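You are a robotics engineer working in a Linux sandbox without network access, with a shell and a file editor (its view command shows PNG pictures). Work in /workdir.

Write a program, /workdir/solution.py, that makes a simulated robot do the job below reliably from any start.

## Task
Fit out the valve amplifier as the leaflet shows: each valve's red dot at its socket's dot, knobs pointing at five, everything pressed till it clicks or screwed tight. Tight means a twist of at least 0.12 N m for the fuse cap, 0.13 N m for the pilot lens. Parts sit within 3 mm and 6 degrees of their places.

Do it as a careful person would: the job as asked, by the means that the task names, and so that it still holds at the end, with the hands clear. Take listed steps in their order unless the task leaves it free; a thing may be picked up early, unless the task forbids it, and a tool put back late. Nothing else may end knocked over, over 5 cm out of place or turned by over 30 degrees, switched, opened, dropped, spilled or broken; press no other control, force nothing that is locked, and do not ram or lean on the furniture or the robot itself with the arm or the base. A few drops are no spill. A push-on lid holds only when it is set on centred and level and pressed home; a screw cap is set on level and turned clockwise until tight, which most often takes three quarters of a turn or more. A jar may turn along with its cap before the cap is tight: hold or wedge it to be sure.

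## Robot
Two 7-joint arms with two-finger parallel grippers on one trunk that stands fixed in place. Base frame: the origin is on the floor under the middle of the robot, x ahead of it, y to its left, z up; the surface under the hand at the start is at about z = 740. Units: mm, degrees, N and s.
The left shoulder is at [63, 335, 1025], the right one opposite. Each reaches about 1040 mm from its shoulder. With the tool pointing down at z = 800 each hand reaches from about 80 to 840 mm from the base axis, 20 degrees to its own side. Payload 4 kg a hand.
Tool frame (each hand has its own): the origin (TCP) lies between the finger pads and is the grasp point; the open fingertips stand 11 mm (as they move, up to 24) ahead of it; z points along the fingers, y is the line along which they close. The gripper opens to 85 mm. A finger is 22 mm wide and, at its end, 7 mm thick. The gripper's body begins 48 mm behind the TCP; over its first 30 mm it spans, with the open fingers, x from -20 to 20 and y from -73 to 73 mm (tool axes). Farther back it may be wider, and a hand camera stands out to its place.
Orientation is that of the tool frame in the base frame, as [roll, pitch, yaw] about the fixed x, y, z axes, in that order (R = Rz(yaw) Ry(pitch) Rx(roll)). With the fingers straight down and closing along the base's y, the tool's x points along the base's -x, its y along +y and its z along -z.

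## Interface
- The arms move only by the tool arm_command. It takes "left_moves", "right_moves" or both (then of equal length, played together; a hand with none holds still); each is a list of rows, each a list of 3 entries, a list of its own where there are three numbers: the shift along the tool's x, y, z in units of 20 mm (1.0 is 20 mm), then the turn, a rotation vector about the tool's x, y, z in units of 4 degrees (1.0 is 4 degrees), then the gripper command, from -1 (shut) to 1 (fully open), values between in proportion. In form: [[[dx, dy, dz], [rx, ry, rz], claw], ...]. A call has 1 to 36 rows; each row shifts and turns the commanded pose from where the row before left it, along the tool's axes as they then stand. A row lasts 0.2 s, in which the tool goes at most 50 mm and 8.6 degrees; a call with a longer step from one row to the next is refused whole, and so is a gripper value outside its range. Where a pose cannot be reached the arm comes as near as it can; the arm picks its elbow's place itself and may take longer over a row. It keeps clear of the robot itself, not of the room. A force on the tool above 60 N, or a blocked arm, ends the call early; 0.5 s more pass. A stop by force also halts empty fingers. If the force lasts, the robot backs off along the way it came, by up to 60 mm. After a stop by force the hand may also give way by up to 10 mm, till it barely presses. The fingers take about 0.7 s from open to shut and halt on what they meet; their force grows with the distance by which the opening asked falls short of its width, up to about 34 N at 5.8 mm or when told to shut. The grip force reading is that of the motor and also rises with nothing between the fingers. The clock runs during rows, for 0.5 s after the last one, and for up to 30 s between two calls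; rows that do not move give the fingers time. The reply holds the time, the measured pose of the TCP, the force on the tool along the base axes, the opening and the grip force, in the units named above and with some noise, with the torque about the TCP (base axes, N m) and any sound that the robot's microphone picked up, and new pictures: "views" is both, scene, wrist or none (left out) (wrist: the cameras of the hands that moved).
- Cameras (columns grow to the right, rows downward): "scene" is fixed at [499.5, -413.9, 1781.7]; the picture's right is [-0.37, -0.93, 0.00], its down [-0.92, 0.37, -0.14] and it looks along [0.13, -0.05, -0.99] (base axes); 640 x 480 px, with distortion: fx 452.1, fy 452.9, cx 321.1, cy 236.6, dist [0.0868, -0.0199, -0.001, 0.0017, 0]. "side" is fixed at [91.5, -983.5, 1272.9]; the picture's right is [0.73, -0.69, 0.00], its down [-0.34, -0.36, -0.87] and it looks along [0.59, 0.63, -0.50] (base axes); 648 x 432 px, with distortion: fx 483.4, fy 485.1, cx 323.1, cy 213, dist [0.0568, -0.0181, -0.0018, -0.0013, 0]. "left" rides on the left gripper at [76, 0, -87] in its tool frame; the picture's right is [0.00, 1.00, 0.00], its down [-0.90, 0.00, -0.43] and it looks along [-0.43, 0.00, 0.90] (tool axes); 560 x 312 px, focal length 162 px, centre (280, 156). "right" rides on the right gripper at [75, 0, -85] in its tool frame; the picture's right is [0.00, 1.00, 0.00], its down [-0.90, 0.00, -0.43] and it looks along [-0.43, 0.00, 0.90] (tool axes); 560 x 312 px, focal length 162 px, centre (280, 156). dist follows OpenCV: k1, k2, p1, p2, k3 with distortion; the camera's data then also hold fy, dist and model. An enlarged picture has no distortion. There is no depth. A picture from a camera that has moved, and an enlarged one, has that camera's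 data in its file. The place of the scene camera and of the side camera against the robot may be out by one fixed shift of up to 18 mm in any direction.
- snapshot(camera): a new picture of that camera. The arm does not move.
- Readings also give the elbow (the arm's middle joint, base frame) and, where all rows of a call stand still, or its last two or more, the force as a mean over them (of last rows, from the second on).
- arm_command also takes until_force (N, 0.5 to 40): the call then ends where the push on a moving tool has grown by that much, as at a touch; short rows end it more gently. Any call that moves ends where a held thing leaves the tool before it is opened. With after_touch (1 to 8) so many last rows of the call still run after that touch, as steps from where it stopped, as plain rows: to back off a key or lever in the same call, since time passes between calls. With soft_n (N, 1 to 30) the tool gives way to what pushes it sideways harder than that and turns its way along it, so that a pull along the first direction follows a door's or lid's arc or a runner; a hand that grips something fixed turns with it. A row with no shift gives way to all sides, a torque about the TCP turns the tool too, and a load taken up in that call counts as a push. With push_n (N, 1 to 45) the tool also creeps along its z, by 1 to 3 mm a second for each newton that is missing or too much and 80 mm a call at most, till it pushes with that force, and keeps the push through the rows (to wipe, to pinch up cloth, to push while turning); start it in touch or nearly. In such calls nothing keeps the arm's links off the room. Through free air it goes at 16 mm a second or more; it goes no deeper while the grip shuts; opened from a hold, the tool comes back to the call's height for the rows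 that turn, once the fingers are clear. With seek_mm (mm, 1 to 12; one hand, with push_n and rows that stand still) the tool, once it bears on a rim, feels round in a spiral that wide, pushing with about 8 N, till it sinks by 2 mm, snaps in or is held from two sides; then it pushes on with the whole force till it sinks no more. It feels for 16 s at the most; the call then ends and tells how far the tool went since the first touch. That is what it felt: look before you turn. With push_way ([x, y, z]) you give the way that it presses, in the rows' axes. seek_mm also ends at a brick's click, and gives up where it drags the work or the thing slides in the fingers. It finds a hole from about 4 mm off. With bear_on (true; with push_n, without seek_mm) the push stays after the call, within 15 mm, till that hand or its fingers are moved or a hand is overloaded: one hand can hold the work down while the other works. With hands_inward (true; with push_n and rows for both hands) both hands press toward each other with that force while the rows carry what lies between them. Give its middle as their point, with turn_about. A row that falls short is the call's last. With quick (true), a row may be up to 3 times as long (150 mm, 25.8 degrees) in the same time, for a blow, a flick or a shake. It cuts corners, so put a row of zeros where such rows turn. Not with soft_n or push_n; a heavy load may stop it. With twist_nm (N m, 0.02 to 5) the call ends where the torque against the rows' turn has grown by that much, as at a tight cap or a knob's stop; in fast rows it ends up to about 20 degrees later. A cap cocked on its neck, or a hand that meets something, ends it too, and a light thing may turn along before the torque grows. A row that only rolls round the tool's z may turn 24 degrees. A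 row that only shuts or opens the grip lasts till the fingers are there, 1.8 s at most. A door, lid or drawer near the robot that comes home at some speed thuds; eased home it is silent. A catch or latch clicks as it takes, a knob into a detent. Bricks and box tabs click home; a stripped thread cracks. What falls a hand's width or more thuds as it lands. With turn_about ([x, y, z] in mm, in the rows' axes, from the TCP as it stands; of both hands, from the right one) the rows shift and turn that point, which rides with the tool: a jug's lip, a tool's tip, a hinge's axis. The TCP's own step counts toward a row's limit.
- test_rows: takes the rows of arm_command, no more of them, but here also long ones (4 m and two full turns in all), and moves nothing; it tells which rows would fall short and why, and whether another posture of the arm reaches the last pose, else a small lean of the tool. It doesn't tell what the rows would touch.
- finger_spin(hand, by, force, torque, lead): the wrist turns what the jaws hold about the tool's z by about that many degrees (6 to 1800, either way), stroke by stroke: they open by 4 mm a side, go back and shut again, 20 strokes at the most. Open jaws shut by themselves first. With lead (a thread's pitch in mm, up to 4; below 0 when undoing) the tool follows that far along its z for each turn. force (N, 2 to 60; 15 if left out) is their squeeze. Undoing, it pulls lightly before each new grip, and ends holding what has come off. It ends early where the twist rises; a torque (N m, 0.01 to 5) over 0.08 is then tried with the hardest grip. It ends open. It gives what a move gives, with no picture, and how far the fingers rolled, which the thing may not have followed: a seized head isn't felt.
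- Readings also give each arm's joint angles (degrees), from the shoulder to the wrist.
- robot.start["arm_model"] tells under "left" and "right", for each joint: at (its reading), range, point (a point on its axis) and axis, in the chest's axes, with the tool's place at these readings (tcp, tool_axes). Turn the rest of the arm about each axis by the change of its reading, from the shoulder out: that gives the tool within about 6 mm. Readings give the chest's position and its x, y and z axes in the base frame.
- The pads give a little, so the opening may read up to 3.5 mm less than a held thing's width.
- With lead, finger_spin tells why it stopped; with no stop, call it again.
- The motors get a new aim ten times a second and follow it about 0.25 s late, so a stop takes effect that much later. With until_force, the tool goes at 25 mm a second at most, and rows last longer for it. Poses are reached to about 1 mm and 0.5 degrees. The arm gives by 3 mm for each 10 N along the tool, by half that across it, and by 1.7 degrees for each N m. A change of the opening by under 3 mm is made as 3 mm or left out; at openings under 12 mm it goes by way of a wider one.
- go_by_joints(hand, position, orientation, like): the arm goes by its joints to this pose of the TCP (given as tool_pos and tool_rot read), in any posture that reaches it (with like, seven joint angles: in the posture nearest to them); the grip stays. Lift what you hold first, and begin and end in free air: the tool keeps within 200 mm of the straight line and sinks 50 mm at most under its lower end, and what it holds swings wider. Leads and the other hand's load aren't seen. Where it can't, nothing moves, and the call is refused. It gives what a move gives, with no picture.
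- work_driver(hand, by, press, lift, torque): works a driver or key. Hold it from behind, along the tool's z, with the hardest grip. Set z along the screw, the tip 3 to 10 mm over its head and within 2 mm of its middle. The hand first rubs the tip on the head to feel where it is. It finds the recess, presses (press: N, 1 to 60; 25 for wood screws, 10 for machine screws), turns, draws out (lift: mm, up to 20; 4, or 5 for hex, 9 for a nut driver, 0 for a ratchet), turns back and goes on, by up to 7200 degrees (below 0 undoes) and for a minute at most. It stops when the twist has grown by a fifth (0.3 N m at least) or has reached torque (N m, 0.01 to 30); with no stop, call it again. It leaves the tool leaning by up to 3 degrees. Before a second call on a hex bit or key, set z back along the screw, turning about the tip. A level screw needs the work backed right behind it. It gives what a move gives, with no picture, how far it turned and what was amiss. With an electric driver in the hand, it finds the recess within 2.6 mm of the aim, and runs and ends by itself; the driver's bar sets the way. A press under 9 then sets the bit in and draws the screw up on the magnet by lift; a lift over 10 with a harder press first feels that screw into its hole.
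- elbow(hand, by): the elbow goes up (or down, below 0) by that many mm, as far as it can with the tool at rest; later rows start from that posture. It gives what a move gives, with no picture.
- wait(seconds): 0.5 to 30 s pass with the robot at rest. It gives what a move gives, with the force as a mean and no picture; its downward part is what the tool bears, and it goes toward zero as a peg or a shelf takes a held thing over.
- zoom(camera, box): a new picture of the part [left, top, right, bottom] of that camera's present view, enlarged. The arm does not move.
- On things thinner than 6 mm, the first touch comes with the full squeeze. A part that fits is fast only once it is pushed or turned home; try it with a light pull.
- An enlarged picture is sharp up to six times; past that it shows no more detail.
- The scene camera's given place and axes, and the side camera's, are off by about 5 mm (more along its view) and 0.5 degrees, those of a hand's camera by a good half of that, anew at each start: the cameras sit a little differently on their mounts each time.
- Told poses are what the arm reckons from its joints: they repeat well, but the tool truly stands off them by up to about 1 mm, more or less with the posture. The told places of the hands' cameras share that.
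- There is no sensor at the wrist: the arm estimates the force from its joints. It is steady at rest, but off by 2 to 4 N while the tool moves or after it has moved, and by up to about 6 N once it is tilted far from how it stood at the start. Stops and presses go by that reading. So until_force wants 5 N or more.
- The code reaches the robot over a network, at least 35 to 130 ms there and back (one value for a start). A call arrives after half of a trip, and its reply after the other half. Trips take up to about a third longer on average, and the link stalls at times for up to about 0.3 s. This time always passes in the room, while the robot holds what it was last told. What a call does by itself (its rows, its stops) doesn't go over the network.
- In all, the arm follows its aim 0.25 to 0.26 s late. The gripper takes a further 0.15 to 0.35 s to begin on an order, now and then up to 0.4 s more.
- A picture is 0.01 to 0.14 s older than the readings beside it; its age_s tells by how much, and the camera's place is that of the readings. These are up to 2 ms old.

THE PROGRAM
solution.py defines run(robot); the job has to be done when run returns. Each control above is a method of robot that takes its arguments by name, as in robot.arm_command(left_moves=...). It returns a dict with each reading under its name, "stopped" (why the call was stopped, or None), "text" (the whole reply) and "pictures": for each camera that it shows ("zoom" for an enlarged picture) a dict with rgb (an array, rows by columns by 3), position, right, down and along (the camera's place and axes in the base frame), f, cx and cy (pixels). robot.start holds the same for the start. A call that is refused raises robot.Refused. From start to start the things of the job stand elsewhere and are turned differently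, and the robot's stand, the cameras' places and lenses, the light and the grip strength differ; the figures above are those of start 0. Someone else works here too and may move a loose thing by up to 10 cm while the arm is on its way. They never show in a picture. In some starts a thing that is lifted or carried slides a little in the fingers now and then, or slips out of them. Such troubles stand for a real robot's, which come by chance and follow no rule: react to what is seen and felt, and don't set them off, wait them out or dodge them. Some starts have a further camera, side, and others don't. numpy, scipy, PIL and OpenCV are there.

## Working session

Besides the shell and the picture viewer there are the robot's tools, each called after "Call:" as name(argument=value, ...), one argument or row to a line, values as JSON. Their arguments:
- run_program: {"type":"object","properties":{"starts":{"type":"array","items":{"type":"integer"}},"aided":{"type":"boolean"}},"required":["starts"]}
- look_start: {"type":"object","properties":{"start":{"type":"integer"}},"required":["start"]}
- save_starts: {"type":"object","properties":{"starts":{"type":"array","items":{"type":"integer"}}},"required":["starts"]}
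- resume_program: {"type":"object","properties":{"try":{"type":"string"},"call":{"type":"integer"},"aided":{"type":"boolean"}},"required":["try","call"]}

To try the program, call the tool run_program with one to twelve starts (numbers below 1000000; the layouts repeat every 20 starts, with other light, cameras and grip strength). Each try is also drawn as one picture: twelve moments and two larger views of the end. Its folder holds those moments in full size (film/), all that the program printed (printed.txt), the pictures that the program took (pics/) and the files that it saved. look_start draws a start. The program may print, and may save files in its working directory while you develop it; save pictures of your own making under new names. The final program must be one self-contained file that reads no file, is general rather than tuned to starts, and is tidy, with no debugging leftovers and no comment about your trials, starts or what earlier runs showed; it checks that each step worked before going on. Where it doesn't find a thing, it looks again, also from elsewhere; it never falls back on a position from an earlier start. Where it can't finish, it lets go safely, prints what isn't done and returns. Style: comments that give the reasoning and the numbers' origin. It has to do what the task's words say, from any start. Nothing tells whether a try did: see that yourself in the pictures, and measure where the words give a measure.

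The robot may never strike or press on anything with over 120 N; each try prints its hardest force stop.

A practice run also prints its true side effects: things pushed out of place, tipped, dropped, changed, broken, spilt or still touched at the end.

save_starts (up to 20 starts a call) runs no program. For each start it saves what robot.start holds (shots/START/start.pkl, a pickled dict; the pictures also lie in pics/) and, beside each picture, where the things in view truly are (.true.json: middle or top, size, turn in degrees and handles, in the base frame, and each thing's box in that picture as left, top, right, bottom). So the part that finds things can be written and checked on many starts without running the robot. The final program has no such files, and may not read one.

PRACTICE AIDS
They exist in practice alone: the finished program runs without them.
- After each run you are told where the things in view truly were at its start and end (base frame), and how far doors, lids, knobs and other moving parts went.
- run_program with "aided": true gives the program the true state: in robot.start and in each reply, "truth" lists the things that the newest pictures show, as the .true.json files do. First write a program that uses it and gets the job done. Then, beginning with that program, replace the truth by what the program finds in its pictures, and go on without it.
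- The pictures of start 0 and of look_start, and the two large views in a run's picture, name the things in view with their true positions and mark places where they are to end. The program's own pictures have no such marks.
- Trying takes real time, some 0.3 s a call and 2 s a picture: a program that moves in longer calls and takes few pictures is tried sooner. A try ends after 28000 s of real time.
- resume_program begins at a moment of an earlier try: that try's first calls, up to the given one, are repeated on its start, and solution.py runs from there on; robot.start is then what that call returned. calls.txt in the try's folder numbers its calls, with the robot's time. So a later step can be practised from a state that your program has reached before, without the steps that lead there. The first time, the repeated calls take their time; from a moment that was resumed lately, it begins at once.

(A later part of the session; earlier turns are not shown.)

```bash
cd /workdir; cat src/60_looking.py
```

```text
# ---------------------------------------------------------------- getting about and looking


def red_dots(picture):
    """The middles of the small round red patches, in pixels."""
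    r, g = np.float32(picture.rgb.transpose(2, 0, 1)[:2])
    count, labels, boxes, _ = cv2.connectedComponentsWithStats(np.uint8((r - g > 0.3 * (r + g + 10)) & (r > 90)))
    found = []
    for i in range(1, count):
        x, y, w, h, area = boxes[i]
        if area >= max(12, 0.6 * w * h) and min(x, y) > 3 and x + w < r.shape[1] - 3 and y + h < r.shape[0] - 3:
            near = np.s_[y - 3:y + h + 3, x - 3:x + w + 3]
            redness, inside = (r - g)[near], labels[near] == i
            weight = ramp(redness, np.median(redness[~inside]), np.percentile(redness[inside], 70))
            found.append(vec(*ndimage.center_of_mass(weight * ndimage.binary_dilation(inside, iterations=2))[::-1]) + (x - 3, y - 3))
    return np.array(found).reshape(-1, 2)


def seated(home, socket_dot, picture):
    """The fitted valve as a picture from the front shows it, or None. The socket holds its foot, so
    its two dots, measured against the socket's, give its turn and its lean to within a degree."""
    shape, pixels = home.shape, red_dots(picture)
    glass = np.linalg.norm(shape.solids[-1].corners[0, :2])
    dots = np.array([(shape.dot[0] + 1, 0, shape.dot[1]), (0.8 * glass, 0, shape.length - 0.13 * glass)])
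    offs = np.array([min(picture.on_level(pixels, point[2]) - point, key=np.linalg.norm, default=99 * UP)
                     for point in (socket_dot, *home.at(dots))])
    if np.linalg.norm(offs, axis=1).max() > 9:
        return None

    def posed(turning):
        return Thing(shape, home.foot, Rotation.from_rotvec(turning).as_matrix() @ home.axes)

    rays = unit(home.at(dots) + offs[1:] - offs[0] - picture.eye)
    return posed(least_squares(lambda x: np.cross(posed(x).at(dots) - picture.eye, rays).ravel(), np.zeros(3)).x)


def chassis_in(pictures, level_z):
    """The chassis, from the pattern of the six red dots at its sockets; None if no picture has it."""
    best, least = None, 6 * 4.0
    for picture in pictures:
        dots = picture.on_level(red_dots(picture), level_z + PLATE)
        for first, third in itertools.permutations(dots, 2):
            guess = upright(CHASSIS, 0 * UP, azimuth_of(first - third) - 90)
            guess.foot = (first + third) / 2 - guess.at(SOCKET_DOTS[1])
            misfit = np.linalg.norm(guess.at(SOCKET_DOTS)[:, None] - dots, axis=-1).min(1).sum()
            if misfit < least and abs(guess.yaw) < 90:  # the pattern is the same from behind
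                best, least = guess, misfit
    return best


def calibrate(chassis, pictures, camera):
    """Finds the chassis' place and the camera's error together, from the dots seen from all round."""
    seen = []
    for picture in pictures:
        pixels = red_dots(picture)
        off = np.linalg.norm(picture.on_level(pixels, chassis.foot[2])[:, None] - chassis.at(SOCKET_DOTS), axis=-1)
        if (off.min(1) < 16).any():
            seen.append((picture, pixels[off.min(1) < 16], off.argmin(1)[off.min(1) < 16]))

    def misses(x):
        dots = upright(CHASSIS, x[6:9], x[9]).at(SOCKET_DOTS)
        for picture in pictures:
            picture.correct(x[:6])
        return np.concatenate([(p.on_level(pixels, x[8]) - dots[which])[:, :2].ravel() for p, pixels, which in seen])

    result = least_squares(misses, np.r_[camera.error, chassis.foot, chassis.yaw], loss="soft_l1", f_scale=0.3)
    if len(seen) < 4 or np.median(np.abs(misses(result.x))) > 1:
        raise Trouble("the sockets' dots don't agree between the pictures")
    camera.error, chassis = result.x[:6], upright(CHASSIS, result.x[6:9], result.x[9])
    # The plate is the colour reference: a warm grey, with 5 % more red and 14 % less blue than green.
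    plate = chassis.at(np.insert(grid(np.arange(-90, 20, 6), np.arange(-170, 170, 6)), 2, 0, 1))
    colours = [p.rgb[tuple(np.int32(p.pixels(plate[p.shows(plate)])).T[::-1])] for p, _, _ in seen]
    camera.neutral = (np.median(np.concatenate(colours), 0) + 3) * np.exp([-0.05, 0, 0.145])
    return chassis


class Scout:
    """Moves the hand about above the bench and keeps the knowledge of the bench up to date."""

    def __init__(self, robot):
        self.robot, self.arm = robot, Arm(robot)
        self.bench, self.reliefs = None, {}
        self.held = self.hold = self.taken = None  # the part in the tool's frame, the hold, the part as it was found

    def relief(self, *but):
        if not self.bench:
            return Relief(740)  # the level that the robot is told
        key = (*self.bench.things(*but), self.bench.clutter.tobytes())
        if key not in self.reliefs:
            self.reliefs = {**dict(list(self.reliefs.items())[-3:]), key: Relief(self.bench.level, key[:-1], self.bench.clutter)}
        return self.reliefs[key]

    def route(self, start, end, points, relief):
        """Poses that lead from above one pose to above the other, 22 mm clear of everything. To keep
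        within its joints the hand may turn either way round, tilt early or late, and draw in toward
        the robot at either end before it turns."""
        begin, finish = np.r_[start[0], angles_of(start[1])], np.r_[end[0], angles_of(end[1])]
        short = wrap(finish[3] - begin[3])
        pulls = sorted(grid((0, 120, 240), (0, 120, 240), (0, 35, -35)), key=lambda p: np.abs(p).sum())
        for (first, last, veer), swing, power in itertools.product(pulls, (short, short - np.sign(short) * 360), (1, 3, 1 / 3)):
            finish[3] = begin[3] + swing
            inner = [pose + np.r_[pull * level(azimuth_of(self.arm.shoulder - pose[:3]) + veer), 0, 0, 0] for pose, pull in ((begin, first), (finish, last))]
            stops, rows = [begin, *inner, finish], [begin]
            for a, b in zip(stops, stops[1:]):
                t = np.linspace(0, 1, int(np.ceil(max(np.linalg.norm((b - a)[:3]) / 30, np.abs(b - a)[3:].sum() / 7))) + 1)[1:, None]
                rows += list(a + (b - a) * t ** vec(1, 1, 1, 1, power, power))
            positions, axes = np.array(rows)[:, :3], attitude(*np.array(rows).T[3:])
            low = positions[:, 2] + (points @ axes[:, 2].T).min(0) - relief.level - 25  # above a stray lying part
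            z = positions[:, 2] + np.maximum(0, 22 - np.minimum(relief.gaps(points, positions, axes, 10), low))
            z = ndimage.maximum_filter1d(z, 3)
            positions[:, 2] = np.minimum(np.maximum.accumulate(z), np.maximum.accumulate(z[::-1])[::-1])
            last_joint = self.arm.wrist_joints(positions, axes)[3]
            if self.arm.reaches(positions, axes, 0)[1:].all() and (np.abs(np.diff(last_joint)) < 90).all():
                return list(zip(positions, axes))
        return None

    def outline(self):
        """Points on the hand and on what it holds, in the tool's frame."""
        if self.held:
            return np.r_[hand_points(self.arm.width), self.held.at(self.held.shape.hull[::3])]
        return hand_points(self.arm.width, self.arm.opening)

    def rise(self):
        """Lifts the hand till its load is clear, or till its empty fingers are free to open and shut."""
        (position, axes), points = self.arm.aim, self.outline() if self.held else hand_points(0, 28, 56, 85)
        gap = self.relief().gaps(points, position[None], axes[None], 3)[0]
        if gap < 4:
            self.arm.go(position + UP * (6 - gap), step=20)

    def travel(self, position, axes):
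        """Straight up, across, and straight down to the pose."""
        arm, relief, points = self.arm, self.relief(), self.outline()
        poses = self.route(arm.aim, (position, axes), points, relief)
        if not poses:
            middle = arm.nimble, attitude(-20, 10)
            legs = self.route(arm.aim, middle, points, relief), self.route(middle, (position, axes), points, relief)
            if not all(legs):
                raise Trouble("the arm has no way there")
            poses = legs[0] + legs[1]
        for way in (poses, poses[-1:]):
            if not arm.follow(way, 45):
                raise Trouble(arm.stopped)
            if np.linalg.norm(arm.position - poses[-1][0]) < 4 and Rotation.from_matrix(arm.axes @ axes.T).magnitude() < 0.04:
                break
        else:
            arm.by_joints(*poses[-1])
        if np.linalg.norm(arm.aim[0] - position) > 1:
            arm.go(position, axes, 25)

    def look(self, point, across, *offsets, heading=0, pitch=15):
        """A picture of the point, with the camera at about the first of these offsets from it that
        can be had. Higher up, and nearer to the robot or farther from it, will do where the arm must."""
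        arm = self.arm
        inward = -level(azimuth_of(point - arm.shoulder))
        choices = grid(range(len(offsets)), (1, 1.2, 1.5), (0, 40, -40, 90, -90, 160), range(-180, 180, 30), (-10, 5, 15, 25, 35, 45))
        eyes = point + np.array(offsets)[choices[:, 0].astype(int)] * choices[:, 1:2] + inward * choices[:, 2:3]
        known = {tuple(a): attitude(*a) for a in np.unique(choices[:, 3:], axis=0)}
        axes = np.array([known[tuple(a)] for a in choices[:, 3:]])
        positions = eyes - axes @ arm.eye
        seen = np.einsum("ni,nij->nj", unit(point - eyes), axes) @ arm.eye_axes
        # The fingers begin 12 degrees below the picture's middle.
        good = arm.reaches(positions, axes) & (seen[:, 1] < 0.03) & (seen[:, 2] > 0.85)
        cost = np.abs(choices[:, :3]) @ [1, 3, 0.03] + np.abs(wrap(choices[:, 3] - heading)) / (150 - 120 * bool(heading)) + np.abs(choices[:, 4] - pitch) / (40 - 30 * (pitch != 15))
        for i in sorted(np.flatnonzero(good), key=lambda i: cost[i]):
            if self.relief().gaps(self.outline(), positions[i:i + 1], axes[i:i + 1], 10)[0] > 22:
                self.travel(positions[i], axes[i])
                return arm.picture(point, across)
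        raise Trouble("the camera can't get there")

    def sweep(self, shift=0.0):
        """Twelve pictures from 350 mm up that cover the right arm's part of the bench."""
        self.arm.opening = 85
        z = self.bench.level if self.bench else 740
        return [self.look(vec(x + shift, y + shift, z), 300, 360 * UP)
                for x, ys in ((430, 1), (600, -1), (770, 1)) for y in (-830, -600, -370, -140)[::ys]]

    def find_chassis(self):
        for shift in (0, -50, 40):
            pictures = self.sweep(shift)
            chassis = chassis_in(pictures, 740)
            if chassis:
                break
        else:
            raise Trouble("the chassis is not to be seen")
        self.bench, middle = Bench(chassis), chassis.at(SOCKET_DOTS.mean(0))
        # Turning the hand shows the camera's sideways error, tilting it the error in depth.
        close = [self.look(middle, 150, vec(*offset), heading=heading, pitch=pitch) for heading, pitch, offset in (
            (60, 15, (0, 20, 240)), (-90, 15, (0, -20, 240)), (0, 15, (0, 0, 175)), (0, 45, (-100, 0, 200)),
            (30, 45, (-80, -50, 200)), (0, -10, (55, 0, 200)), (180, 15, (-30, 0, 220)))]
        self.bench = Bench(calibrate(chassis, pictures + close, self.arm.camera))
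        return pictures

    def close_look(self, thing, azimuths=()):
        """A close picture from straight above, or at a slant from the first azimuth with a clear view."""
        points = thing.at(UP * np.linspace(0.2, 1, 5)[:, None] * thing.shape.length)
        offsets = [level(a) * 140 + UP * (150 + thing.shape.length * thing.standing / 2) for a in azimuths]
        offsets.sort(key=lambda o: sum(t.hides(points, thing.middle + o).sum() for t in self.bench.things(thing)))
        above = UP * (190 + thing.shape.length * thing.standing / 2)
        return self.look(thing.middle, max(2.4 * thing.shape.size, 80), *offsets or [above])

    def examine(self, part):
        """What close pictures make of a part: None if it isn't there."""
        self.arm.opening = 85
        views, others, way = [self.close_look(part)], self.bench.things(part), azimuth_of(part.axes[:, 2])
        if part.shape.dot and part.standing:
            way = (with_dot(self.bench.recognise(part, views), views, others) or part).yaw
            views.append(self.close_look(part, way + vec(0, 20, -20, 180, 40, -40, 150, -150)))
        elif part.shape.dot:
            views.append(self.close_look(part, way + vec(90, -90, 45, -45, 135, -135)))
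        found = self.bench.recognise(part, views)
        score = found.score
        if score < LEAST_SCORE:
            return None
        if part.shape is CAN and not part.standing:
            lid = max((self.close_look(found, [way + end]) for end in (0, 180)), key=lambda view: lid_likeness(found, view))
            found = found.moved(0, turn(UP, 180 * (found.local(lid.eye)[2] < CAN.length / 2)))
        if found.shape.dot and found.standing:
            rough, fine = with_dot(found, views, others), with_dot(centred(found, views[1]), views[1:], others)
            if not rough:
                return None
            head_on = fine and abs(unit((views[1].eye - found.middle)[:2]) @ rough.axes[:2, 0]) > 0.75
            found = upright(found.shape, found.foot, (fine if head_on else rough).yaw)
        found.score, found.views = score, views
        return found

    def take_stock(self, pictures, widely=False):
        """Finds what is missing in the pictures and checks each find from close by. A wrong find
        may have stood in the way of a right one, so the search is then made anew."""
        bench = self.bench
        for _ in range(8):
            bench.loose = [t for t in bench.loose if t.views or t.shape not in KIT]
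            bench.search(pictures, widely)
            for part in [t for t in bench.parts(*KIT) if not t.views]:
                found = self.examine(part)
                bench.replace(part, found)
                if not found:
                    bench.mistaken.append(part)
                elif found.shape is not part.shape:
                    rivals = [t for t in bench.parts(found.shape) if t.views]
                    if len(rivals) + sum(t.shape is found.shape for t in bench.fitted) > KIT[found.shape]:
                        bench.mistaken.append(part)
                        bench.replace(min(rivals, key=lambda t: t.score))
                if not found or found.shape is not part.shape:
                    break
            else:
                break
        bench.loose, bench.mistaken = [t for t in bench.loose if t.views or t.shape not in KIT], []
        bench.map_clutter(pictures)

    def look_again(self, *lost):
        """Brings the knowledge of the bench up to date after something has moved."""
        bench = self.bench
        for shift, widely in ((None, False), (0, False), (-60, True))[not lost:]:
            pictures = [self.look(thing.middle, 300, 300 * UP) for thing in lost] + (self.sweep(shift) if shift is not None else [])
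            for thing in [*lost, *bench.gone(pictures)]:
                bench.replace(thing)
            self.take_stock(pictures, widely)
            if not any(bench.missing(shape) > 0 for shape in [*HOLDERS, *KIT]):
                return
```

```bash
cd /workdir; cat src/70_moving.py
```

```text
# ---------------------------------------------------------------- moving parts about


SLIDE = 28  # a carried part may slide down between the pads by about this much before it is lost

# A move of the shut fingertips that shifts a part, and the part as it should then lie.
Stroke = collections.namedtuple("Stroke", "cost after start axes travel rolled")


def in_hand(shape, hold):
    """The part in the tool's frame."""
    return Thing(shape, -hold.position @ hold.axes, hold.axes.T)


def distance(one, other):
    """How far two readings of a part are apart at its ends, or at a knob's pointer."""
    ends = np.array([[0, 0, 0], UP * one.shape.length, [one.shape.radius * (not one.shape.turned), 0, 0]])
    return np.linalg.norm(one.at(ends) - other.at(ends), axis=1).max()


def grips(width, hold):
    """Whether the opening is that of the hold. The pads give, and a valve's glass is thinner than its base."""
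    return 0.8 * hold.width - 1.5 < width < hold.width + 2.5


def tool_for(held, feet, axes):
    """The tool poses that bring the held part to these feet and axes."""
    tool_axes = axes @ held.axes.T
    return feet - tool_axes @ held.foot, tool_axes


class Mover(Scout):
    def approach(self, part, position, axes, opening):
        """Brings the hand to just above the part. Someone may have moved the part meanwhile, so it
        is looked for from there; that view is a poor one, so a doubt is settled from farther up."""
        checked = part not in self.bench.loose
        while True:
            self.rise()
            self.arm.grip(opening)
            self.travel(position, axes)
            if checked:
                return
            view = self.arm.picture(part.middle, 3 * part.shape.size + 30)
            now = fit(part, [view], self.bench.things(part, self.bench.ledge), step=1, finest=0.5)
            if now.score > LEAST_SCORE and distance(now, part) < 3:
                return
            now, checked = self.examine(part), True
            if not now or distance(now, part) > 2:
                raise Trouble(f"the {part.shape.name} is no longer where it was", part)

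    def grasp(self, part, hold):
        arm, axes = self.arm, part.axes @ hold.axes
        position, way = part.at(hold.position), way_in(axes)
        tips = position[2] + (fingers(round(hold.opening)).hull @ axes[2]).min()
        above = way * (part.at(part.shape.hull)[:, 2].max() + 8 - tips) / way[2]
        arm.shunned.append((position, axes))  # till it has worked
        self.approach(part, position + above, axes, hold.opening)
        if not arm.follow([(position, axes)], 5, until_force=8):
            arm.go(position + above, axes)
            raise Trouble(f"the fingers met something on their way to the {part.shape.name}", part)
        # The pads will centre the part along the closing line; across it, the hand's own error stays.
        held = in_hand(part.shape, hold).moved((position - arm.position) @ axes * [1, 0, 1])
        arm.grip(0)
        if not grips(arm.width, hold):
            arm.grip(hold.opening)
            raise Trouble(f"the fingers did not shut to the width of the {part.shape.name}", part)
        arm.shunned.pop()
        self.held, self.hold, self.taken = held, hold, part
        self.bench.replace(part)

    def carried(self):
        """The held part in the base frame."""
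        return Thing(self.held.shape, self.arm.position + self.arm.axes @ self.held.foot, self.arm.axes @ self.held.axes)

    def let_go(self, opening):
        self.arm.grip(opening)
        self.arm.aim, self.held = (self.arm.position, self.arm.axes), None
        self.rise()

    def put_down(self):
        """Sets the held part down on a free spot near the robot: stood up and facing as it has to in
        the end if the hold allows that, else lying across the arm's line."""
        arm, bench, shape, relief = self.arm, self.bench, self.held.shape, self.relief()
        yaws = np.arange(0, 360, 15.0)
        if self.taken.standing or can_stand(self.hold):
            attitudes = np.array([turn(UP, a) for a in yaws])
            costs = np.abs(wrap(yaws - 180 * bool(shape.dot))) / 40 * bool(self.taken.standing and (shape.dot or not shape.turned))
        else:
            attitudes = np.array([turn(UP, a) @ self.taken.axes for a in yaws])
            costs = np.abs(np.abs(wrap(azimuth_of(self.taken.axes[:, 2]) + yaws + 30)) - 105) / 30
        spots = np.insert(grid(np.arange(-290, 20, 25), np.arange(-480, 230, 25)) + (-130, 0), 2, -PLATE, 1)
        spots = bench.chassis.at(spots)
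        reach = shape.radius + 28 if attitudes[0, 2, 2] > 0.7 else shape.size + 25
        disc = np.concatenate([level(np.arange(0, 360, 15)) * r for r in np.arange(0, reach, 10)])
        spots = spots[relief.under(spots[:, None] + disc, 10).max(1) < bench.level + 1]
        # The arm is at its most nimble about 450 mm from the shoulder.
        spots = spots[np.argsort(np.linalg.norm(spots[:, :2] - arm.shoulder[:2] - (390, -230), axis=1))]
        feet = -attitudes[:, :, 2] * shape.length / 2
        feet[:, 2] = -(shape.hull @ attitudes[:, 2].T).min(0)
        best = np.inf, None, None, None
        for spot in spots[::3][:25]:
            positions, axes = tool_for(self.held, spot + feet, attitudes)
            found, openings = rate_poses(positions, axes, self.hold.width, arm, relief)
            found[~arm.reaches(positions + 150 * UP, axes, 0.5)] = np.inf  # the way there leads over the other parts
            i = np.argmin(found + costs)
            best = min(best, (found[i] + costs[i], Thing(shape, spot + feet[i], attitudes[i]), openings[i], spot), key=lambda b: b[0])
            if best[0] < 4.5:
                break
        _, part, opening, _ = best
        if not np.isfinite(best[0]):
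            raise Trouble(f"there is no room to put the {shape.name} down")
        position, axes = tool_for(self.held, part.foot, part.axes)
        self.travel(position + SLIDE * UP, axes)
        if not arm.feel(position - SLIDE * UP, 5) or not grips(arm.width, self.hold):
            raise Trouble(f"the {shape.name} did not come down on the bench", part)
        bench.loose.append(part)
        self.let_go(opening)
        found = self.examine(part)
        if not found:
            raise Trouble(f"the {shape.name} did not stay where it was put", part)
        bench.replace(part, found)

    def restage(self, part, hold):
        """Moves a part to where it is easier to take."""
        self.grasp(part, hold)
        self.put_down()

    def easiest_hold(self, part, relief):
        return min((holds.best(*holds.rate(part, self.arm, relief)) for holds in holds_for(part)), key=lambda b: b[0])

    def strokes(self, part):
        """Ways to shift a part with the shut fingertips. A lying part is pushed by an end, along itself
        or along a wall that it will line up with, or is rolled under them, by half of their travel."""
        bench, along = self.bench, azimuth_of(part.axes[:, 2])
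        if part.standing:
            moves = [(way, length, False) for way in range(0, 360, 45) for length in (20, 40)]
        else:
            ways = [along, along + 180] + [wall.yaw + a for wall in [bench.chassis, *bench.parts(*HOLDERS)] for a in range(0, 360, 90)
                                           if covers(wall, part.middle[None], 40)[0] and 3 < abs(wrap(2 * (wall.yaw + a - along))) / 2 < 30]
            moves = [(along + side, 16, True) for side in (90, -90)] + list(itertools.product(ways, (30, 55, 85, 120), [False]))
        whole, without = self.relief(), self.relief(part)
        firm = self.relief(*[t for t in bench.parts(*KIT) if t is part or not t.standing])
        for way, length, rolled in moves:
            skew = 0 if rolled or part.standing else wrap(2 * (way - along)) / 2
            lined_up = part.moved(0, turn(UP, skew))
            core = lined_up.at(part.shape.hull[::5] * [0.5, 0.5, 0.9] + [0, 0, 0.05 * part.shape.length])
            path = core + level(way) * np.arange(10, length + 5, 5)[:, None, None]
            if not (firm.under(path, 1) > path[..., 2] + 1).any():
                crowded = (without.under(path, 1) > path[..., 2] + 1).any()
                if crowded and level(way) @ bench.chassis.axes[:, 0] > -0.5:
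                    continue  # other parts may only be pushed along toward the open front of the bench
                cost, start, axes, travel = self.best_stroke(part, way, length, rolled, without if rolled else whole, firm)
                if np.isfinite(cost):
                    after = lined_up.moved(travel / 2 if rolled else level(way) * length)
                    yield Stroke(cost + length / 60 + 4 * crowded, after, start, axes, travel, rolled)

    def best_stroke(self, part, way, length, rolled, first, later):
        """The cost, start, axes and travel of the hand, between the reliefs at the start and later on."""
        skews, asides = ([0], [0]) if rolled or part.standing else ((0, 25, -25), (0, 4, -4, 8, -8))
        heading, skew, pitch, roll, aside = grid(range(0, 360, 90), skews, (0, 12, -12, 24, -24), (0, 12, -12, 24, -24), asides).T
        axes, hull, forward = attitude(way + heading + skew, pitch, roll), part.at(part.shape.hull), level(way)
        corners = np.concatenate([finger.corners for finger in fingers(0).solids[::6]]) @ axes.transpose(0, 2, 1)
        costs = (np.abs(pitch) + np.abs(roll) + np.abs(skew)) / 15 + np.abs(aside) / 4
        if rolled:
            costs[np.abs(axes[:, :, 2] @ forward) > 0.05] = np.inf  # their underside, or an edge of it, has to run level
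            travel = 1.4 * np.abs(axes[:, :, :2].transpose(0, 2, 1) @ forward) @ [22, 15]
            starts = part.middle - axes[:, :, 2] * fingertip(0) - forward * travel[:, None] / 4
            starts[:, 2] = part.middle[2] + HANDLING[part.shape].width / 2 - corners[..., 2].min(1)
        else:
            travel = np.full(len(axes), length + 4.0)
            starts = min(part.foot, part.top, key=lambda end: end @ forward) - axes[:, :, 2] * fingertip(0) + np.outer(aside, level(way + 90))
            starts -= forward * (((corners + starts[:, None]) @ forward).max(1) - (hull @ forward).min() + 4)[:, None]
            starts[:, 2] = hull[:, 2].min() + 4 - corners[..., 2].min(1)
        shares = np.linspace(0, 1, length // 15 + 3)
        for share in shares:
            left = np.flatnonzero(np.isfinite(costs))
            positions = starts[left] + forward * share * travel[left, None]
            room = (later if share else first).room(hand_points(0), positions, axes[left])
            room *= self.arm.reaches(positions, axes[left]) & self.arm.reaches(positions + 50 * UP, axes[left], 0.5)
            costs[left] += np.where(room > 0, 4 / np.maximum(room, 1) / len(shares), np.inf)
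        i = costs.argmin()
        return costs[i], starts[i], axes[i], forward * travel[i]

    def nudge(self, part, stroke):
        arm, (_, after, start, axes, travel, rolled) = self.arm, stroke
        self.approach(part, start + UP * (10 + 2 * part.shape.radius * (not rolled)), axes, 0)
        touched = arm.feel(start - 5 * UP * rolled)
        if touched and rolled:
            arm.follow([(arm.position + travel, axes)], 4, push_n=5, push_way=(axes.T @ -UP).tolist())
        elif not touched and not rolled:
            arm.follow([(start + travel, axes)], 5, until_force=12)
            arm.go(arm.position - 3 * unit(travel))
        arm.go(arm.position + 30 * UP)
        self.bench.replace(part, after)
        self.rise()
        self.look_again(after)
```

```bash
cd /workdir; cat src/80_fitting.py src/90_run.py; cat exp/dev.py exp/job.py exp/dropper.py exp/drop.py
```

```text
# ---------------------------------------------------------------- the job

# The leaflet's steps 2 to 8. The middle valves come last: the fingers need least room there.
STEPS = [(RECTIFIER, OCTAL_SOCKETS[0]), (POWER, OCTAL_SOCKETS[2]), (POWER, OCTAL_SOCKETS[1]),
         *[(PREAMP, p) for p in NOVAL_SOCKETS], *[(CAN, p) for p in NOVAL_SOCKETS],
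         (BULB, PILOT_HOLDER), (FUSE, FUSE_HOLDER), (LENS, PILOT_HOLDER), (CAP, FUSE_HOLDER), *[(KNOB, p) for p in SHAFTS],
         *[(RAIL, p) for p in RAIL_PLACES]]


class Fitter(Mover):
    def home_of(self, shape, place):
        """The sockets' dots are toward the front; a knob's five is toward the rear."""
        chassis = self.bench.chassis
        return upright(shape, chassis.at(vec(*place, HANDLING[shape].home)), chassis.yaw + 180 * bool(shape.dot))

    def plan(self, home):
        """The next move toward fitting a part: a function and its arguments."""
        if home.shape is RAIL:
            return self.plan_rail(home)
        shape, holds, moves = home.shape, top_holds(home.shape), []
        seat_costs = holds.rate(home, self.arm, self.relief())[0]
        if HANDLING[shape].ending == "tight":
            seat_costs[holds.axes[..., 2, 2] > -0.999] = np.inf
        if shape.turned and not shape.dot:
            seat_costs = seat_costs.min(0)
        for part in self.bench.parts(shape):
            if part.standing:
                costs, openings = holds.rate(part, self.arm, self.relief(part))
                cost, hold = holds.best(costs + seat_costs, openings)
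                moves.append((cost, self.install, part, hold, home))
                cost, hold = holds.best(costs, openings)
            else:
                cost, hold = self.easiest_hold(part, self.relief(part))
            moves.append((cost + 12, self.restage, part, hold))
        if not moves:
            raise Trouble(f"no {shape.name} is to be seen")
        cost, *move = min(moves, key=lambda m: m[0])
        return move if cost < 30 else self.make_room(shape, (cost - 12, *move))

    def plan_rail(self, home):
        """The stand slides a little when a rail is drawn, so the rails are looked at afresh."""
        holds, moves = rail_holds(), []
        seat_costs = np.minimum(*[holds.rate(home.moved(0, turn(UP, a)), self.arm, self.relief())[0][:, :1] for a in (0, 180)])
        for old in self.bench.parts(RAIL):
            rail = self.examine(old)
            if not rail:
                raise Trouble("a guard rail is no longer where it was", old)
            self.bench.replace(old, rail)
            costs, openings = holds.rate(rail, self.arm, self.relief(rail))
            moves.append((*holds.best(costs + seat_costs, openings), rail))
        cost, hold, rail = min(moves, key=lambda m: m[0], default=(np.inf, None, None))
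        if not np.isfinite(cost):
            raise Trouble("the fingers can't get at a guard rail")
        return self.install, rail, hold, home

    def draw_rail(self):
        """Out of the stand's 16 mm holes, the bar settles between the pads: the legs swing in line
        with the fingers, but for the last 0.8 degrees."""
        self.arm.go(self.arm.aim[0] + 30 * UP, step=5)
        foot = self.carried().foot
        roll = angles_of(self.hold.axes)[2]
        swing = turn(self.hold.axes.T @ level(angles_of(self.hold.axes)[0]), roll - np.clip(roll, -0.8, 0.8))
        bar = self.held.at(UP * 136)
        self.held = Thing(RAIL, bar + swing @ (self.held.foot - bar), swing @ self.held.axes)
        self.arm.go(self.arm.aim[0] + 1.3 * (foot - self.carried().foot) * [1, 1, 0], step=10)  # away from the ledge behind

    def hemmed_in(self, part):
        """The share of the bench round the part that is taken up by holders and chassis, or by the rails' side."""
        around = part.middle + np.insert(grid(*[np.arange(-60, 61, 10)] * 2), 2, 0, 1)
        taken = self.relief(*self.bench.parts(*KIT)).under(around, 1) > self.bench.level + 5
        return np.mean(taken | (self.bench.chassis.local(around)[:, 0] > 0))

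    def make_room(self, shape, fallback):
        """Shifts a part that has no good hold, or else takes a neighbour out of its way."""
        moves = [fallback]
        for part in self.bench.parts(shape):
            for stroke in sorted(self.strokes(part), key=lambda s: s.cost):
                cost = stroke.cost + min(self.easiest_hold(stroke.after, self.relief(part))[0], 40 + 30 * self.hemmed_in(stroke.after))
                moves.append((cost, self.nudge, part, stroke))
                if cost < 16:
                    break
        if min(m[0] for m in moves) > 25:
            for part, other in itertools.product(self.bench.parts(shape), self.bench.parts(*KIT)):
                if other is not part and other.shape not in (RAIL, FUSE) and np.linalg.norm((other.middle - part.middle)[:2]) < 110:
                    cost, hold = self.easiest_hold(other, self.relief(other))
                    moves.append((cost + min(self.easiest_hold(part, self.relief(part, other))[0], 60), self.restage, other, hold))
        cost, *move = min(moves, key=lambda m: m[0])
        if not np.isfinite(cost):
            raise Trouble(f"the fingers can't get at the {shape.name}")
        return move

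    def install(self, part, hold, home):
        arm, how = self.arm, HANDLING[part.shape]
        self.grasp(part, hold)
        if part.shape is RAIL:
            self.draw_rail()
        same_every = 180 if part.shape is RAIL else 15 if part.shape.turned and not part.shape.dot else 360
        attitudes = np.array([turn(UP, a) @ home.axes for a in range(0, 360, same_every)])
        positions, axes = tool_for(self.held, home.foot, attitudes)
        costs, openings = rate_poses(positions, axes, hold.width, arm, self.relief())
        i = costs.argmin()
        self.travel(positions[i] + UP * (how.entry + SLIDE), axes[i])
        self.insert(positions[i], axes[i], how)
        self.bench.fitted.append(home)
        self.let_go(openings[i] or hold.opening)
        self.set_right(home)
        return True

    def insert(self, position, axes, how):
        """Takes the held part from above its place to its home. The holes leave about 0.6 mm of play,
        so a part often lands on the rim. It feels for its hole lightly: a firm push there would tilt it."""
        arm, name = self.arm, self.held.shape.name
        arm.clicked = False
        if arm.follow([(position + UP * (how.entry + 4), axes)], 5, until_force=8):
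            arm.feel(position - 3 * UP)
        elif self.held.shape not in (RAIL, FUSE):  # those two would not stand on the bench to be taken afresh
            raise Trouble(f"the {name} touches too early, so it has slid in the fingers")
        if how.ending == "tight":
            return self.screw()
        if self.held.shape is RAIL:
            self.probe(position, axes)
        for reach in (2, 4):
            if arm.position[2] > position[2] + how.loose + 2 and not arm.clicked:
                arm.press(8, seek_mm=reach)
                self.ease_off(position, axes)
        if arm.position[2] > position[2] + how.loose + 5.5:
            raise Trouble(f"the {name} does not find its hole")
        for options in ({"soft_n": 2}, {"seek_mm": 2}, {}):
            if not arm.clicked:
                arm.press(how.push, **options)
                self.ease_off(position, axes)
            if arm.clicked or how.ending == "depth":
                return
        raise Trouble(f"the {name} does not click home")

    def probe(self, position, axes):
        """Finds a rail's holes. Dragged, its long legs would stick and swing, so it is lifted and set
        down again and again, each time at the likeliest spot not yet tried. One degree of swing
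        about the bar is 2.4 mm at the tips, so the doubt is mostly across the rail."""
        arm, rim = self.arm, self.arm.position[2]
        spots = np.insert(grid(np.arange(-5, 5.1, 0.4), np.arange(-10, 10.1, 0.4)), 2, 0, 1)
        chance = (1 + np.sum((spots / [1, 2, 1]) ** 2, 1)) ** -1.5
        spots = position + spots @ self.bench.chassis.axes.T
        for _ in range(90):
            if arm.position[2] < max(rim - 5, position[2] + 15):  # on the plate it is 19.5 mm short of home
                return arm.feel(position - 3 * UP)
            chance *= 1 - 0.9 * np.exp(-np.sum((spots - arm.position)[:, :2] ** 2, 1) ** 2)
            spot = vec(*spots[chance.argmax(), :2], rim)
            arm.follow([(vec(*arm.position[:2], rim + 4), axes), (spot + 4 * UP, axes)], 5)
            arm.feel(spot - 8 * UP)
        raise Trouble("the guard rail does not find its holes")

    def ease_off(self, position, axes):
        """Takes the push off (the arm gives 3 mm for 10 N), and the sideways drift that came with it."""
        arm = self.arm
        arm.go(vec(*position[:2], arm.position[2] + 0.3 * max(arm.force[2] - 4, 0)), axes, 3)

    def screw(self):
        arm = self.arm
        for _ in range(4):
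            arm.read(self.robot.finger_spin(hand="right", by=720, force=15, torque=0.2, lead=1))
            arm.aim = arm.position, arm.axes
            if "rose to the torque" in arm.stopped:
                return
        raise Trouble("the thread did not come tight")

    def inspect(self, home):
        """The fitted part as a close picture shows it, or None. Its foot can only be in its place, so a
        shift of its top is a lean."""
        self.arm.opening = 85
        shape, chassis = home.shape, self.bench.chassis
        if shape.dot:
            socket_dot = min(chassis.at(SOCKET_DOTS), key=lambda dot: np.linalg.norm(dot - home.at(vec(25, 0, 0))))
            found = seated(home, socket_dot, self.close_look(home, home.yaw + vec(0, 15, -15)))
            if found:
                return found
        views, others = [self.close_look(home)], [chassis] + [t for t in self.bench.fitted if not covers(home, t.foot[None])[0]]
        found = fit(home, views, others)
        if found.score < LEAST_SCORE - 0.15 or np.linalg.norm(found.foot - home.foot) > 8:
            return None
        if shape.dot:
            return with_dot(found, views, others)
        lean = (found.foot - home.foot) / shape.length * (shape.length > 50)
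        return Thing(shape, found.foot - lean * shape.length, Rotation.from_rotvec(np.cross(UP, lean)).as_matrix() @ found.axes)

    def set_right(self, home):
        """Turns and straightens a fitted part till it is within two thirds of what the task allows."""
        for _ in range(4):
            found = self.inspect(home)
            if not found:
                self.bench.fitted.remove(home)
                raise Trouble(f"the {home.shape.name} is not in its place", home)
            turned = np.degrees(Rotation.from_matrix(found.axes @ home.axes.T).magnitude())
            if home.shape.length < 35 and home.shape is not KNOB or turned < 4 and np.linalg.norm(found.middle - home.middle) < 2:
                return
            holds = top_holds(home.shape)
            costs, openings = holds.rate(found, self.arm, self.relief(home))
            cost, hold = holds.best(costs + holds.rate(home, self.arm, self.relief(home))[0], openings)
            if not np.isfinite(cost):
                return
            self.grasp(found, hold)
            self.arm.go(*tool_for(self.held, home.foot, home.axes), 1)
            self.let_go(hold.opening)

    def fit_part(self, home):
        for _ in range(12):
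            try:
                move, *arguments = self.plan(home)
                if move(*arguments):
                    return
            except Trouble as trouble:
                self.recover(trouble)
        raise Trouble(f"the {home.shape.name} could not be fitted")

    def recover(self, trouble):
        """Puts down what is still held; if that doesn't settle where everything is, looks again."""
        arm, lost = self.arm, list(trouble.lost)
        try:
            if self.held and grips(arm.width, self.hold):
                return self.put_down()
        except Trouble as next_trouble:
            lost += next_trouble.lost
        if self.held:
            lost.append(self.carried())
            self.let_go(arm.width + 7)
        self.rise()
        self.look_again(*lost)

    def retire(self):
        """Puts down what is still held and lifts the hand clear."""
        try:
            if self.held:
                self.recover(Trouble("a part is still in the hand"))
            self.travel(self.arm.nimble + 50 * UP, attitude(-20, 10))
        except Trouble as trouble:
            print(f"The hand stays where it is: {trouble}.")
def park_left_arm(robot):
    """The left hand starts over the bench; it goes up and out to its own side."""
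    start = robot.start
    axes = Rotation.from_euler("xyz", start["left_tool_rot"], degrees=True).as_matrix()
    step = axes.T @ (vec(380, 480, 1080) - start["left_tool_pos"]) / 16
    robot.arm_command(left_moves=[[(step / 20).tolist(), [0, 0, 0], 1]] * 16, views="none")


def run(robot):
    fitter, left = Fitter(robot), list(STEPS)
    try:
        park_left_arm(robot)
        fitter.take_stock(fitter.find_chassis())
        while left:
            fitter.fit_part(fitter.home_of(*left[0]))
            left.pop(0)
    except (Trouble, robot.Refused) as trouble:
        print(f"Stopped: {trouble}. Not fitted: {', '.join(shape.name for shape, _ in left)}.")
    fitter.retire()
import pickle,time,os,sys,traceback,io
np.set_printoptions(precision=1,suppress=True,linewidth=220)
T0=time.time()
def say(*a): print('%4d %3d'%(time.time()-T0,DEV.calls),*a,file=open('log.txt','a'))
SHAPES={v.name:v for v in list(globals().values()) if isinstance(v,Shape)}
class Pk(pickle.Pickler):
    def persistent_id(s,o):
        if isinstance(o,Shape) and SHAPES.get(o.name) is o: return o.name
        if o is Hold: return '#Hold'
        if isinstance(o,Rb): return '#robot'
        if isinstance(o,Relief): return '#none'
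    def reducer_override(s,o):
        if type(o).__module__==Thing.__module__ and not isinstance(o,(type,tuple)) and hasattr(o,'__dict__') and not callable(o):
            d=dict(o.__dict__)
            if isinstance(o,Picture): d['layers']=None; d.pop('tone',None)
            if 'reliefs' in d: d['reliefs']={}
            return (eval,('__import__("builtins").DEVNEW("%s")'%type(o).__name__,),d)
        return NotImplemented
class Un(pickle.Unpickler):
    def persistent_load(s,k): return DEV if k=='#robot' else Hold if k=='#Hold' else None if k=='#none' else SHAPES[k]
import builtins; builtins.DEVNEW=lambda n:object.__new__(globals()[n])
def save(o,name):
    with open(name,'wb') as f: Pk(f).dump(o)
def restore(name): return Un(open(name,'rb')).load()
class Rb:
    calls=0; truth=[]; known=[]; pics=0; verbose=False
    def __init__(s,robot): s.robot=robot; s.start=robot.start
    def __getattr__(s,n):
        f=getattr(s.robot,n)
        if not callable(f) or isinstance(f,type): return f
        def g(**k):
            r=f(**k); s.calls+=1
            if r.get('truth'):
                s.truth=r['truth']
                for x in s.truth:
                    m=[o for o in s.known if o['name']==x['name'] and np.linalg.norm(vec(*o['centre'])-x['centre'])<18]
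                    if m:
                        o=m[0]
                        if np.linalg.norm(vec(*o['centre'])-x['centre'])>1.5 or abs(o['tilt']-x['tilt'])>=3 or (x['tilt']<45 and x['name'][-4:] in('alve','knob','rail') and abs(wrap(o['yaw']-x['yaw']))>=3):
                            say('MOVED',x['name'],o['centre'],o['yaw'],o['tilt'],'->',x['centre'],x['yaw'],x['tilt']); o.update(x)
                    else: s.known.append(dict(x))
            if 'right_tool_pos' in r:
                extra=[l for l in r['text'].split('\n') if not l.startswith(('left_','right_','clock','chest','right joints allow','left joints allow','truth'))]
                opts={a:b for a,b in k.items() if a not in('right_moves','left_moves','views','push_way','like')}
                if s.verbose or opts or r['stopped'] or 'heard' in r['text']:
                    say('     ',n[:6],opts,np.array(r['right_tool_pos']),'F',np.array(r['right_force']),'w',r['right_width'],[e[:110] for e in extra if e])
            return r
        return g
DEV=Rb.__new__(Rb)
def desc(t):
    if t is None: return None
    s='%s %s %s s%.2f'%(t.shape.name,t.middle,'yaw%.1f'%t.yaw if t.standing else 'L%.0f'%azimuth_of(t.axes[:,2]),t.score)
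    T=[x for x in DEV.truth if np.linalg.norm(vec(*x['centre'])-t.middle)<25 and x['name'][-4:]==t.shape.name[-4:]]
    return s+''.join(' [T %s %s y%s t%s]'%('',(vec(*x['centre'])-t.middle),x['yaw'],x['tilt']) for x in T)
def show(x):
    if isinstance(x,Thing): return desc(x)
    if isinstance(x,Picture): return 'pic'
    if isinstance(x,Shape): return x.name
    if isinstance(x,(list,tuple)): return '('+', '.join(str(show(y)) for y in x[:8])+')'
    if isinstance(x,np.ndarray) and x.shape==(3,3): return 'A%s'%angles_of(x)
    if isinstance(x,np.ndarray) and x.size>12: return 'arr'
    if isinstance(x,float): return '%.2f'%x
    return x
def trace(cls,*names):
    for n in names:
        def mk(f,n):
            def g(self,*a,**k):
                say('>',n,*map(show,a))
                try: r=f(self,*a,**k)
                except Trouble as e: say('!',n,e); raise
                if r is not None: say('<',n,show(r))
                return r
            return g
        if hasattr(cls,n): setattr(cls,n,mk(getattr(cls,n),n))
def park(robot):
    s=robot.start; R=Rotation.from_euler('xyz',s['left_tool_rot'],degrees=True).as_matrix()
    robot.arm_command(left_moves=[[list(map(float,R.T@(vec(380,480,1080)-s['left_tool_pos'])/16/20)),[0,0,0],1]]*16,views='none')
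trace(Scout,'examine','look_again'); trace(Mover,'grasp','put_down','nudge','restage'); trace(Fitter,'install','inspect','recover','make_room','fit_part')
_fp=Fitter.fit_part
def fit_part(s,h): _fp(s,h); save(s,'ck_%d.pkl'%DEV.calls)
Fitter.fit_part=fit_part
_ts=Scout.take_stock
def take_stock(s,*a):
    _ts(s,*a); say('STOCK missing',{k.name:s.bench.missing(k) for k in {**HOLDERS,**KIT} if s.bench.missing(k)}); save(s,'ck_%d.pkl'%DEV.calls)
Scout.take_stock=take_stock
def spy(s):
    if not DEV.truth or not s.held: return
    DEV.snapshot(camera='right'); c=s.carried(); T=[x for x in DEV.truth if x['name'][-4:]==c.shape.name[-4:] and np.linalg.norm(vec(*x['centre'])-c.middle)<40]
    say('INHAND',c.shape.name,'A',angles_of(s.arm.axes),'w',s.arm.width,[(vec(*x['centre'])-c.middle,x['yaw'],x['tilt']) for x in T],'yaw %.0f'%c.yaw)
    DEV.known[:]=[o for o in DEV.known if np.linalg.norm(vec(*o['centre'])-c.middle)>40 or o['name'][-4:]!=c.shape.name[-4:]]
_tv=Scout.travel
def travel(s,*a): _tv(s,*a); spy(s)
Scout.travel=travel
_run=run
def run(robot):
    DEV.__init__(robot); r=open('/workdir/dev/resume.txt').read().split(); DEV.verbose='v' in r
    try:
        if robot.start['clock']>0:
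            J=restore('/workdir/runs/%s/ck_%s.pkl'%tuple(r[:2])); J=J[0] if isinstance(J,tuple) else J; DEV.calls=int(r[1]); J.__class__=Fitter; J.arm.clicked=False
            for s in STEPS[len(J.bench.fitted):]: J.fit_part(J.home_of(*s))
        else: _run(DEV)
    except Exception: say('CRASH',traceback.format_exc()[-900:]); print('CRASH')
# dev only: opens the fingers at a random moment of a carry
import random
class Dropper:
    armed=False; rng=random.Random(0)
_follow=Arm.follow; _travel=Scout.travel
def travel(s,position,axes):
    if s.held and Dropper.armed and Dropper.rng.random()<0.7:
        Dropper.armed=False; arm=s.arm; send=arm.send; f=Dropper.rng.random()
        def cut(rows,**o):
            del arm.send
            k=int(f*max(len(rows)-6,0)); claw=float(np.clip((arm.width+14)/42.5-1,-1,1))
            r=[[*row,-1.0 if i<k else claw] for i,row in enumerate(rows[:k+4])]
            arm.read(s.robot.arm_command(right_moves=r,views='none')); arm.aim=arm.position,arm.axes
            arm.grip(0); say('DROPPED',s.held.shape.name,'row',k,'of',len(rows),s.carried().middle)
            arm.stopped='the held thing left the tool'
        arm.send=cut
    return _travel(s,position,axes)
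Scout.travel=travel
def run(robot):
    DEV.__init__(robot); rng=Dropper.rng; rng.seed(int(robot.start['right_tool_pos'][0]*10)); data=[]
    try:
        park_left_arm(DEV); J=Fitter(DEV); J.take_stock(J.find_chassis())
        class Skip(Exception): pass
        _rec=J.recover
        def recover(t):
            if 'left the tool' not in str(t): return _rec(t)
            c=J.carried(); J.let_go(J.arm.width+7); DEV.wait(seconds=3); J.arm.opening=85
            pics=[J.look(c.middle,300,300*UP)]; name=c.shape.name
            def new():
                return [x for x in DEV.truth if x['name'][-4:]==name[-4:] and not any(np.linalg.norm(vec(*x['centre'])-o.middle)<6 or o.shape.name=='blob' and np.linalg.norm(vec(*x['centre'])[:2]-o.foot[:2])<4 for o in J.bench.things())]
            T=new()
            if not T: DEV.snapshot(camera='right'); T=new()
            if not T: DEV.snapshot(camera='scene'); T=new()
            say('LANDED',name,[(x['centre'],x['yaw'],x['tilt'],x['foot_top_z']) for x in T])
            if T:
                x=T[0]; m=vec(*x['centre']); blob=Thing(Shape('blob',drum(0,x['foot_top_z'][1]-740,c.shape.size)),vec(*m[:2],740),np.eye(3))
                if m[2]>700:
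                    a=max(2.4*c.shape.size,80); things=J.bench.things()
                    for o in (190*UP,vec(-140,0,150),vec(0,140,150),vec(0,-140,150)):
                        try: pics.append(J.look(m,a,o))
                        except Trouble as e: say(e)
                    J.bench.fitted.append(blob)
            save((name,T,pics,[t for t in J.bench.things() if t.shape.name!='blob' and (setattr(t,'views',[1] if t.views else []) or 1)]),'drop_%d.pkl'%DEV.calls)
            raise Skip
        J.recover=recover
        for st in STEPS:
            Dropper.armed=rng.random()<(0.45 if st[0] in (RECTIFIER,POWER,PREAMP,CAN,RAIL) else 0.85)
            try: J.fit_part(J.home_of(*st))
            except Skip: pass
            except Trouble as e: say('GAVE UP',e)
        J.arm.opening=85; save(J.sweep(),'sweep.pkl')
    except Exception: say('CRASH',traceback.format_exc()[-900:]); print('CRASH')
Fitter.fit_part=lambda s,h:_fp(s,h)
Scout.take_stock=_ts
def look_again(s,*lost):
    pics=[s.look(t.middle,300,300*UP) for t in lost]
    for t in lost: s.bench.replace(t)
    s.take_stock(pics)
Scout.look_again=look_again
```

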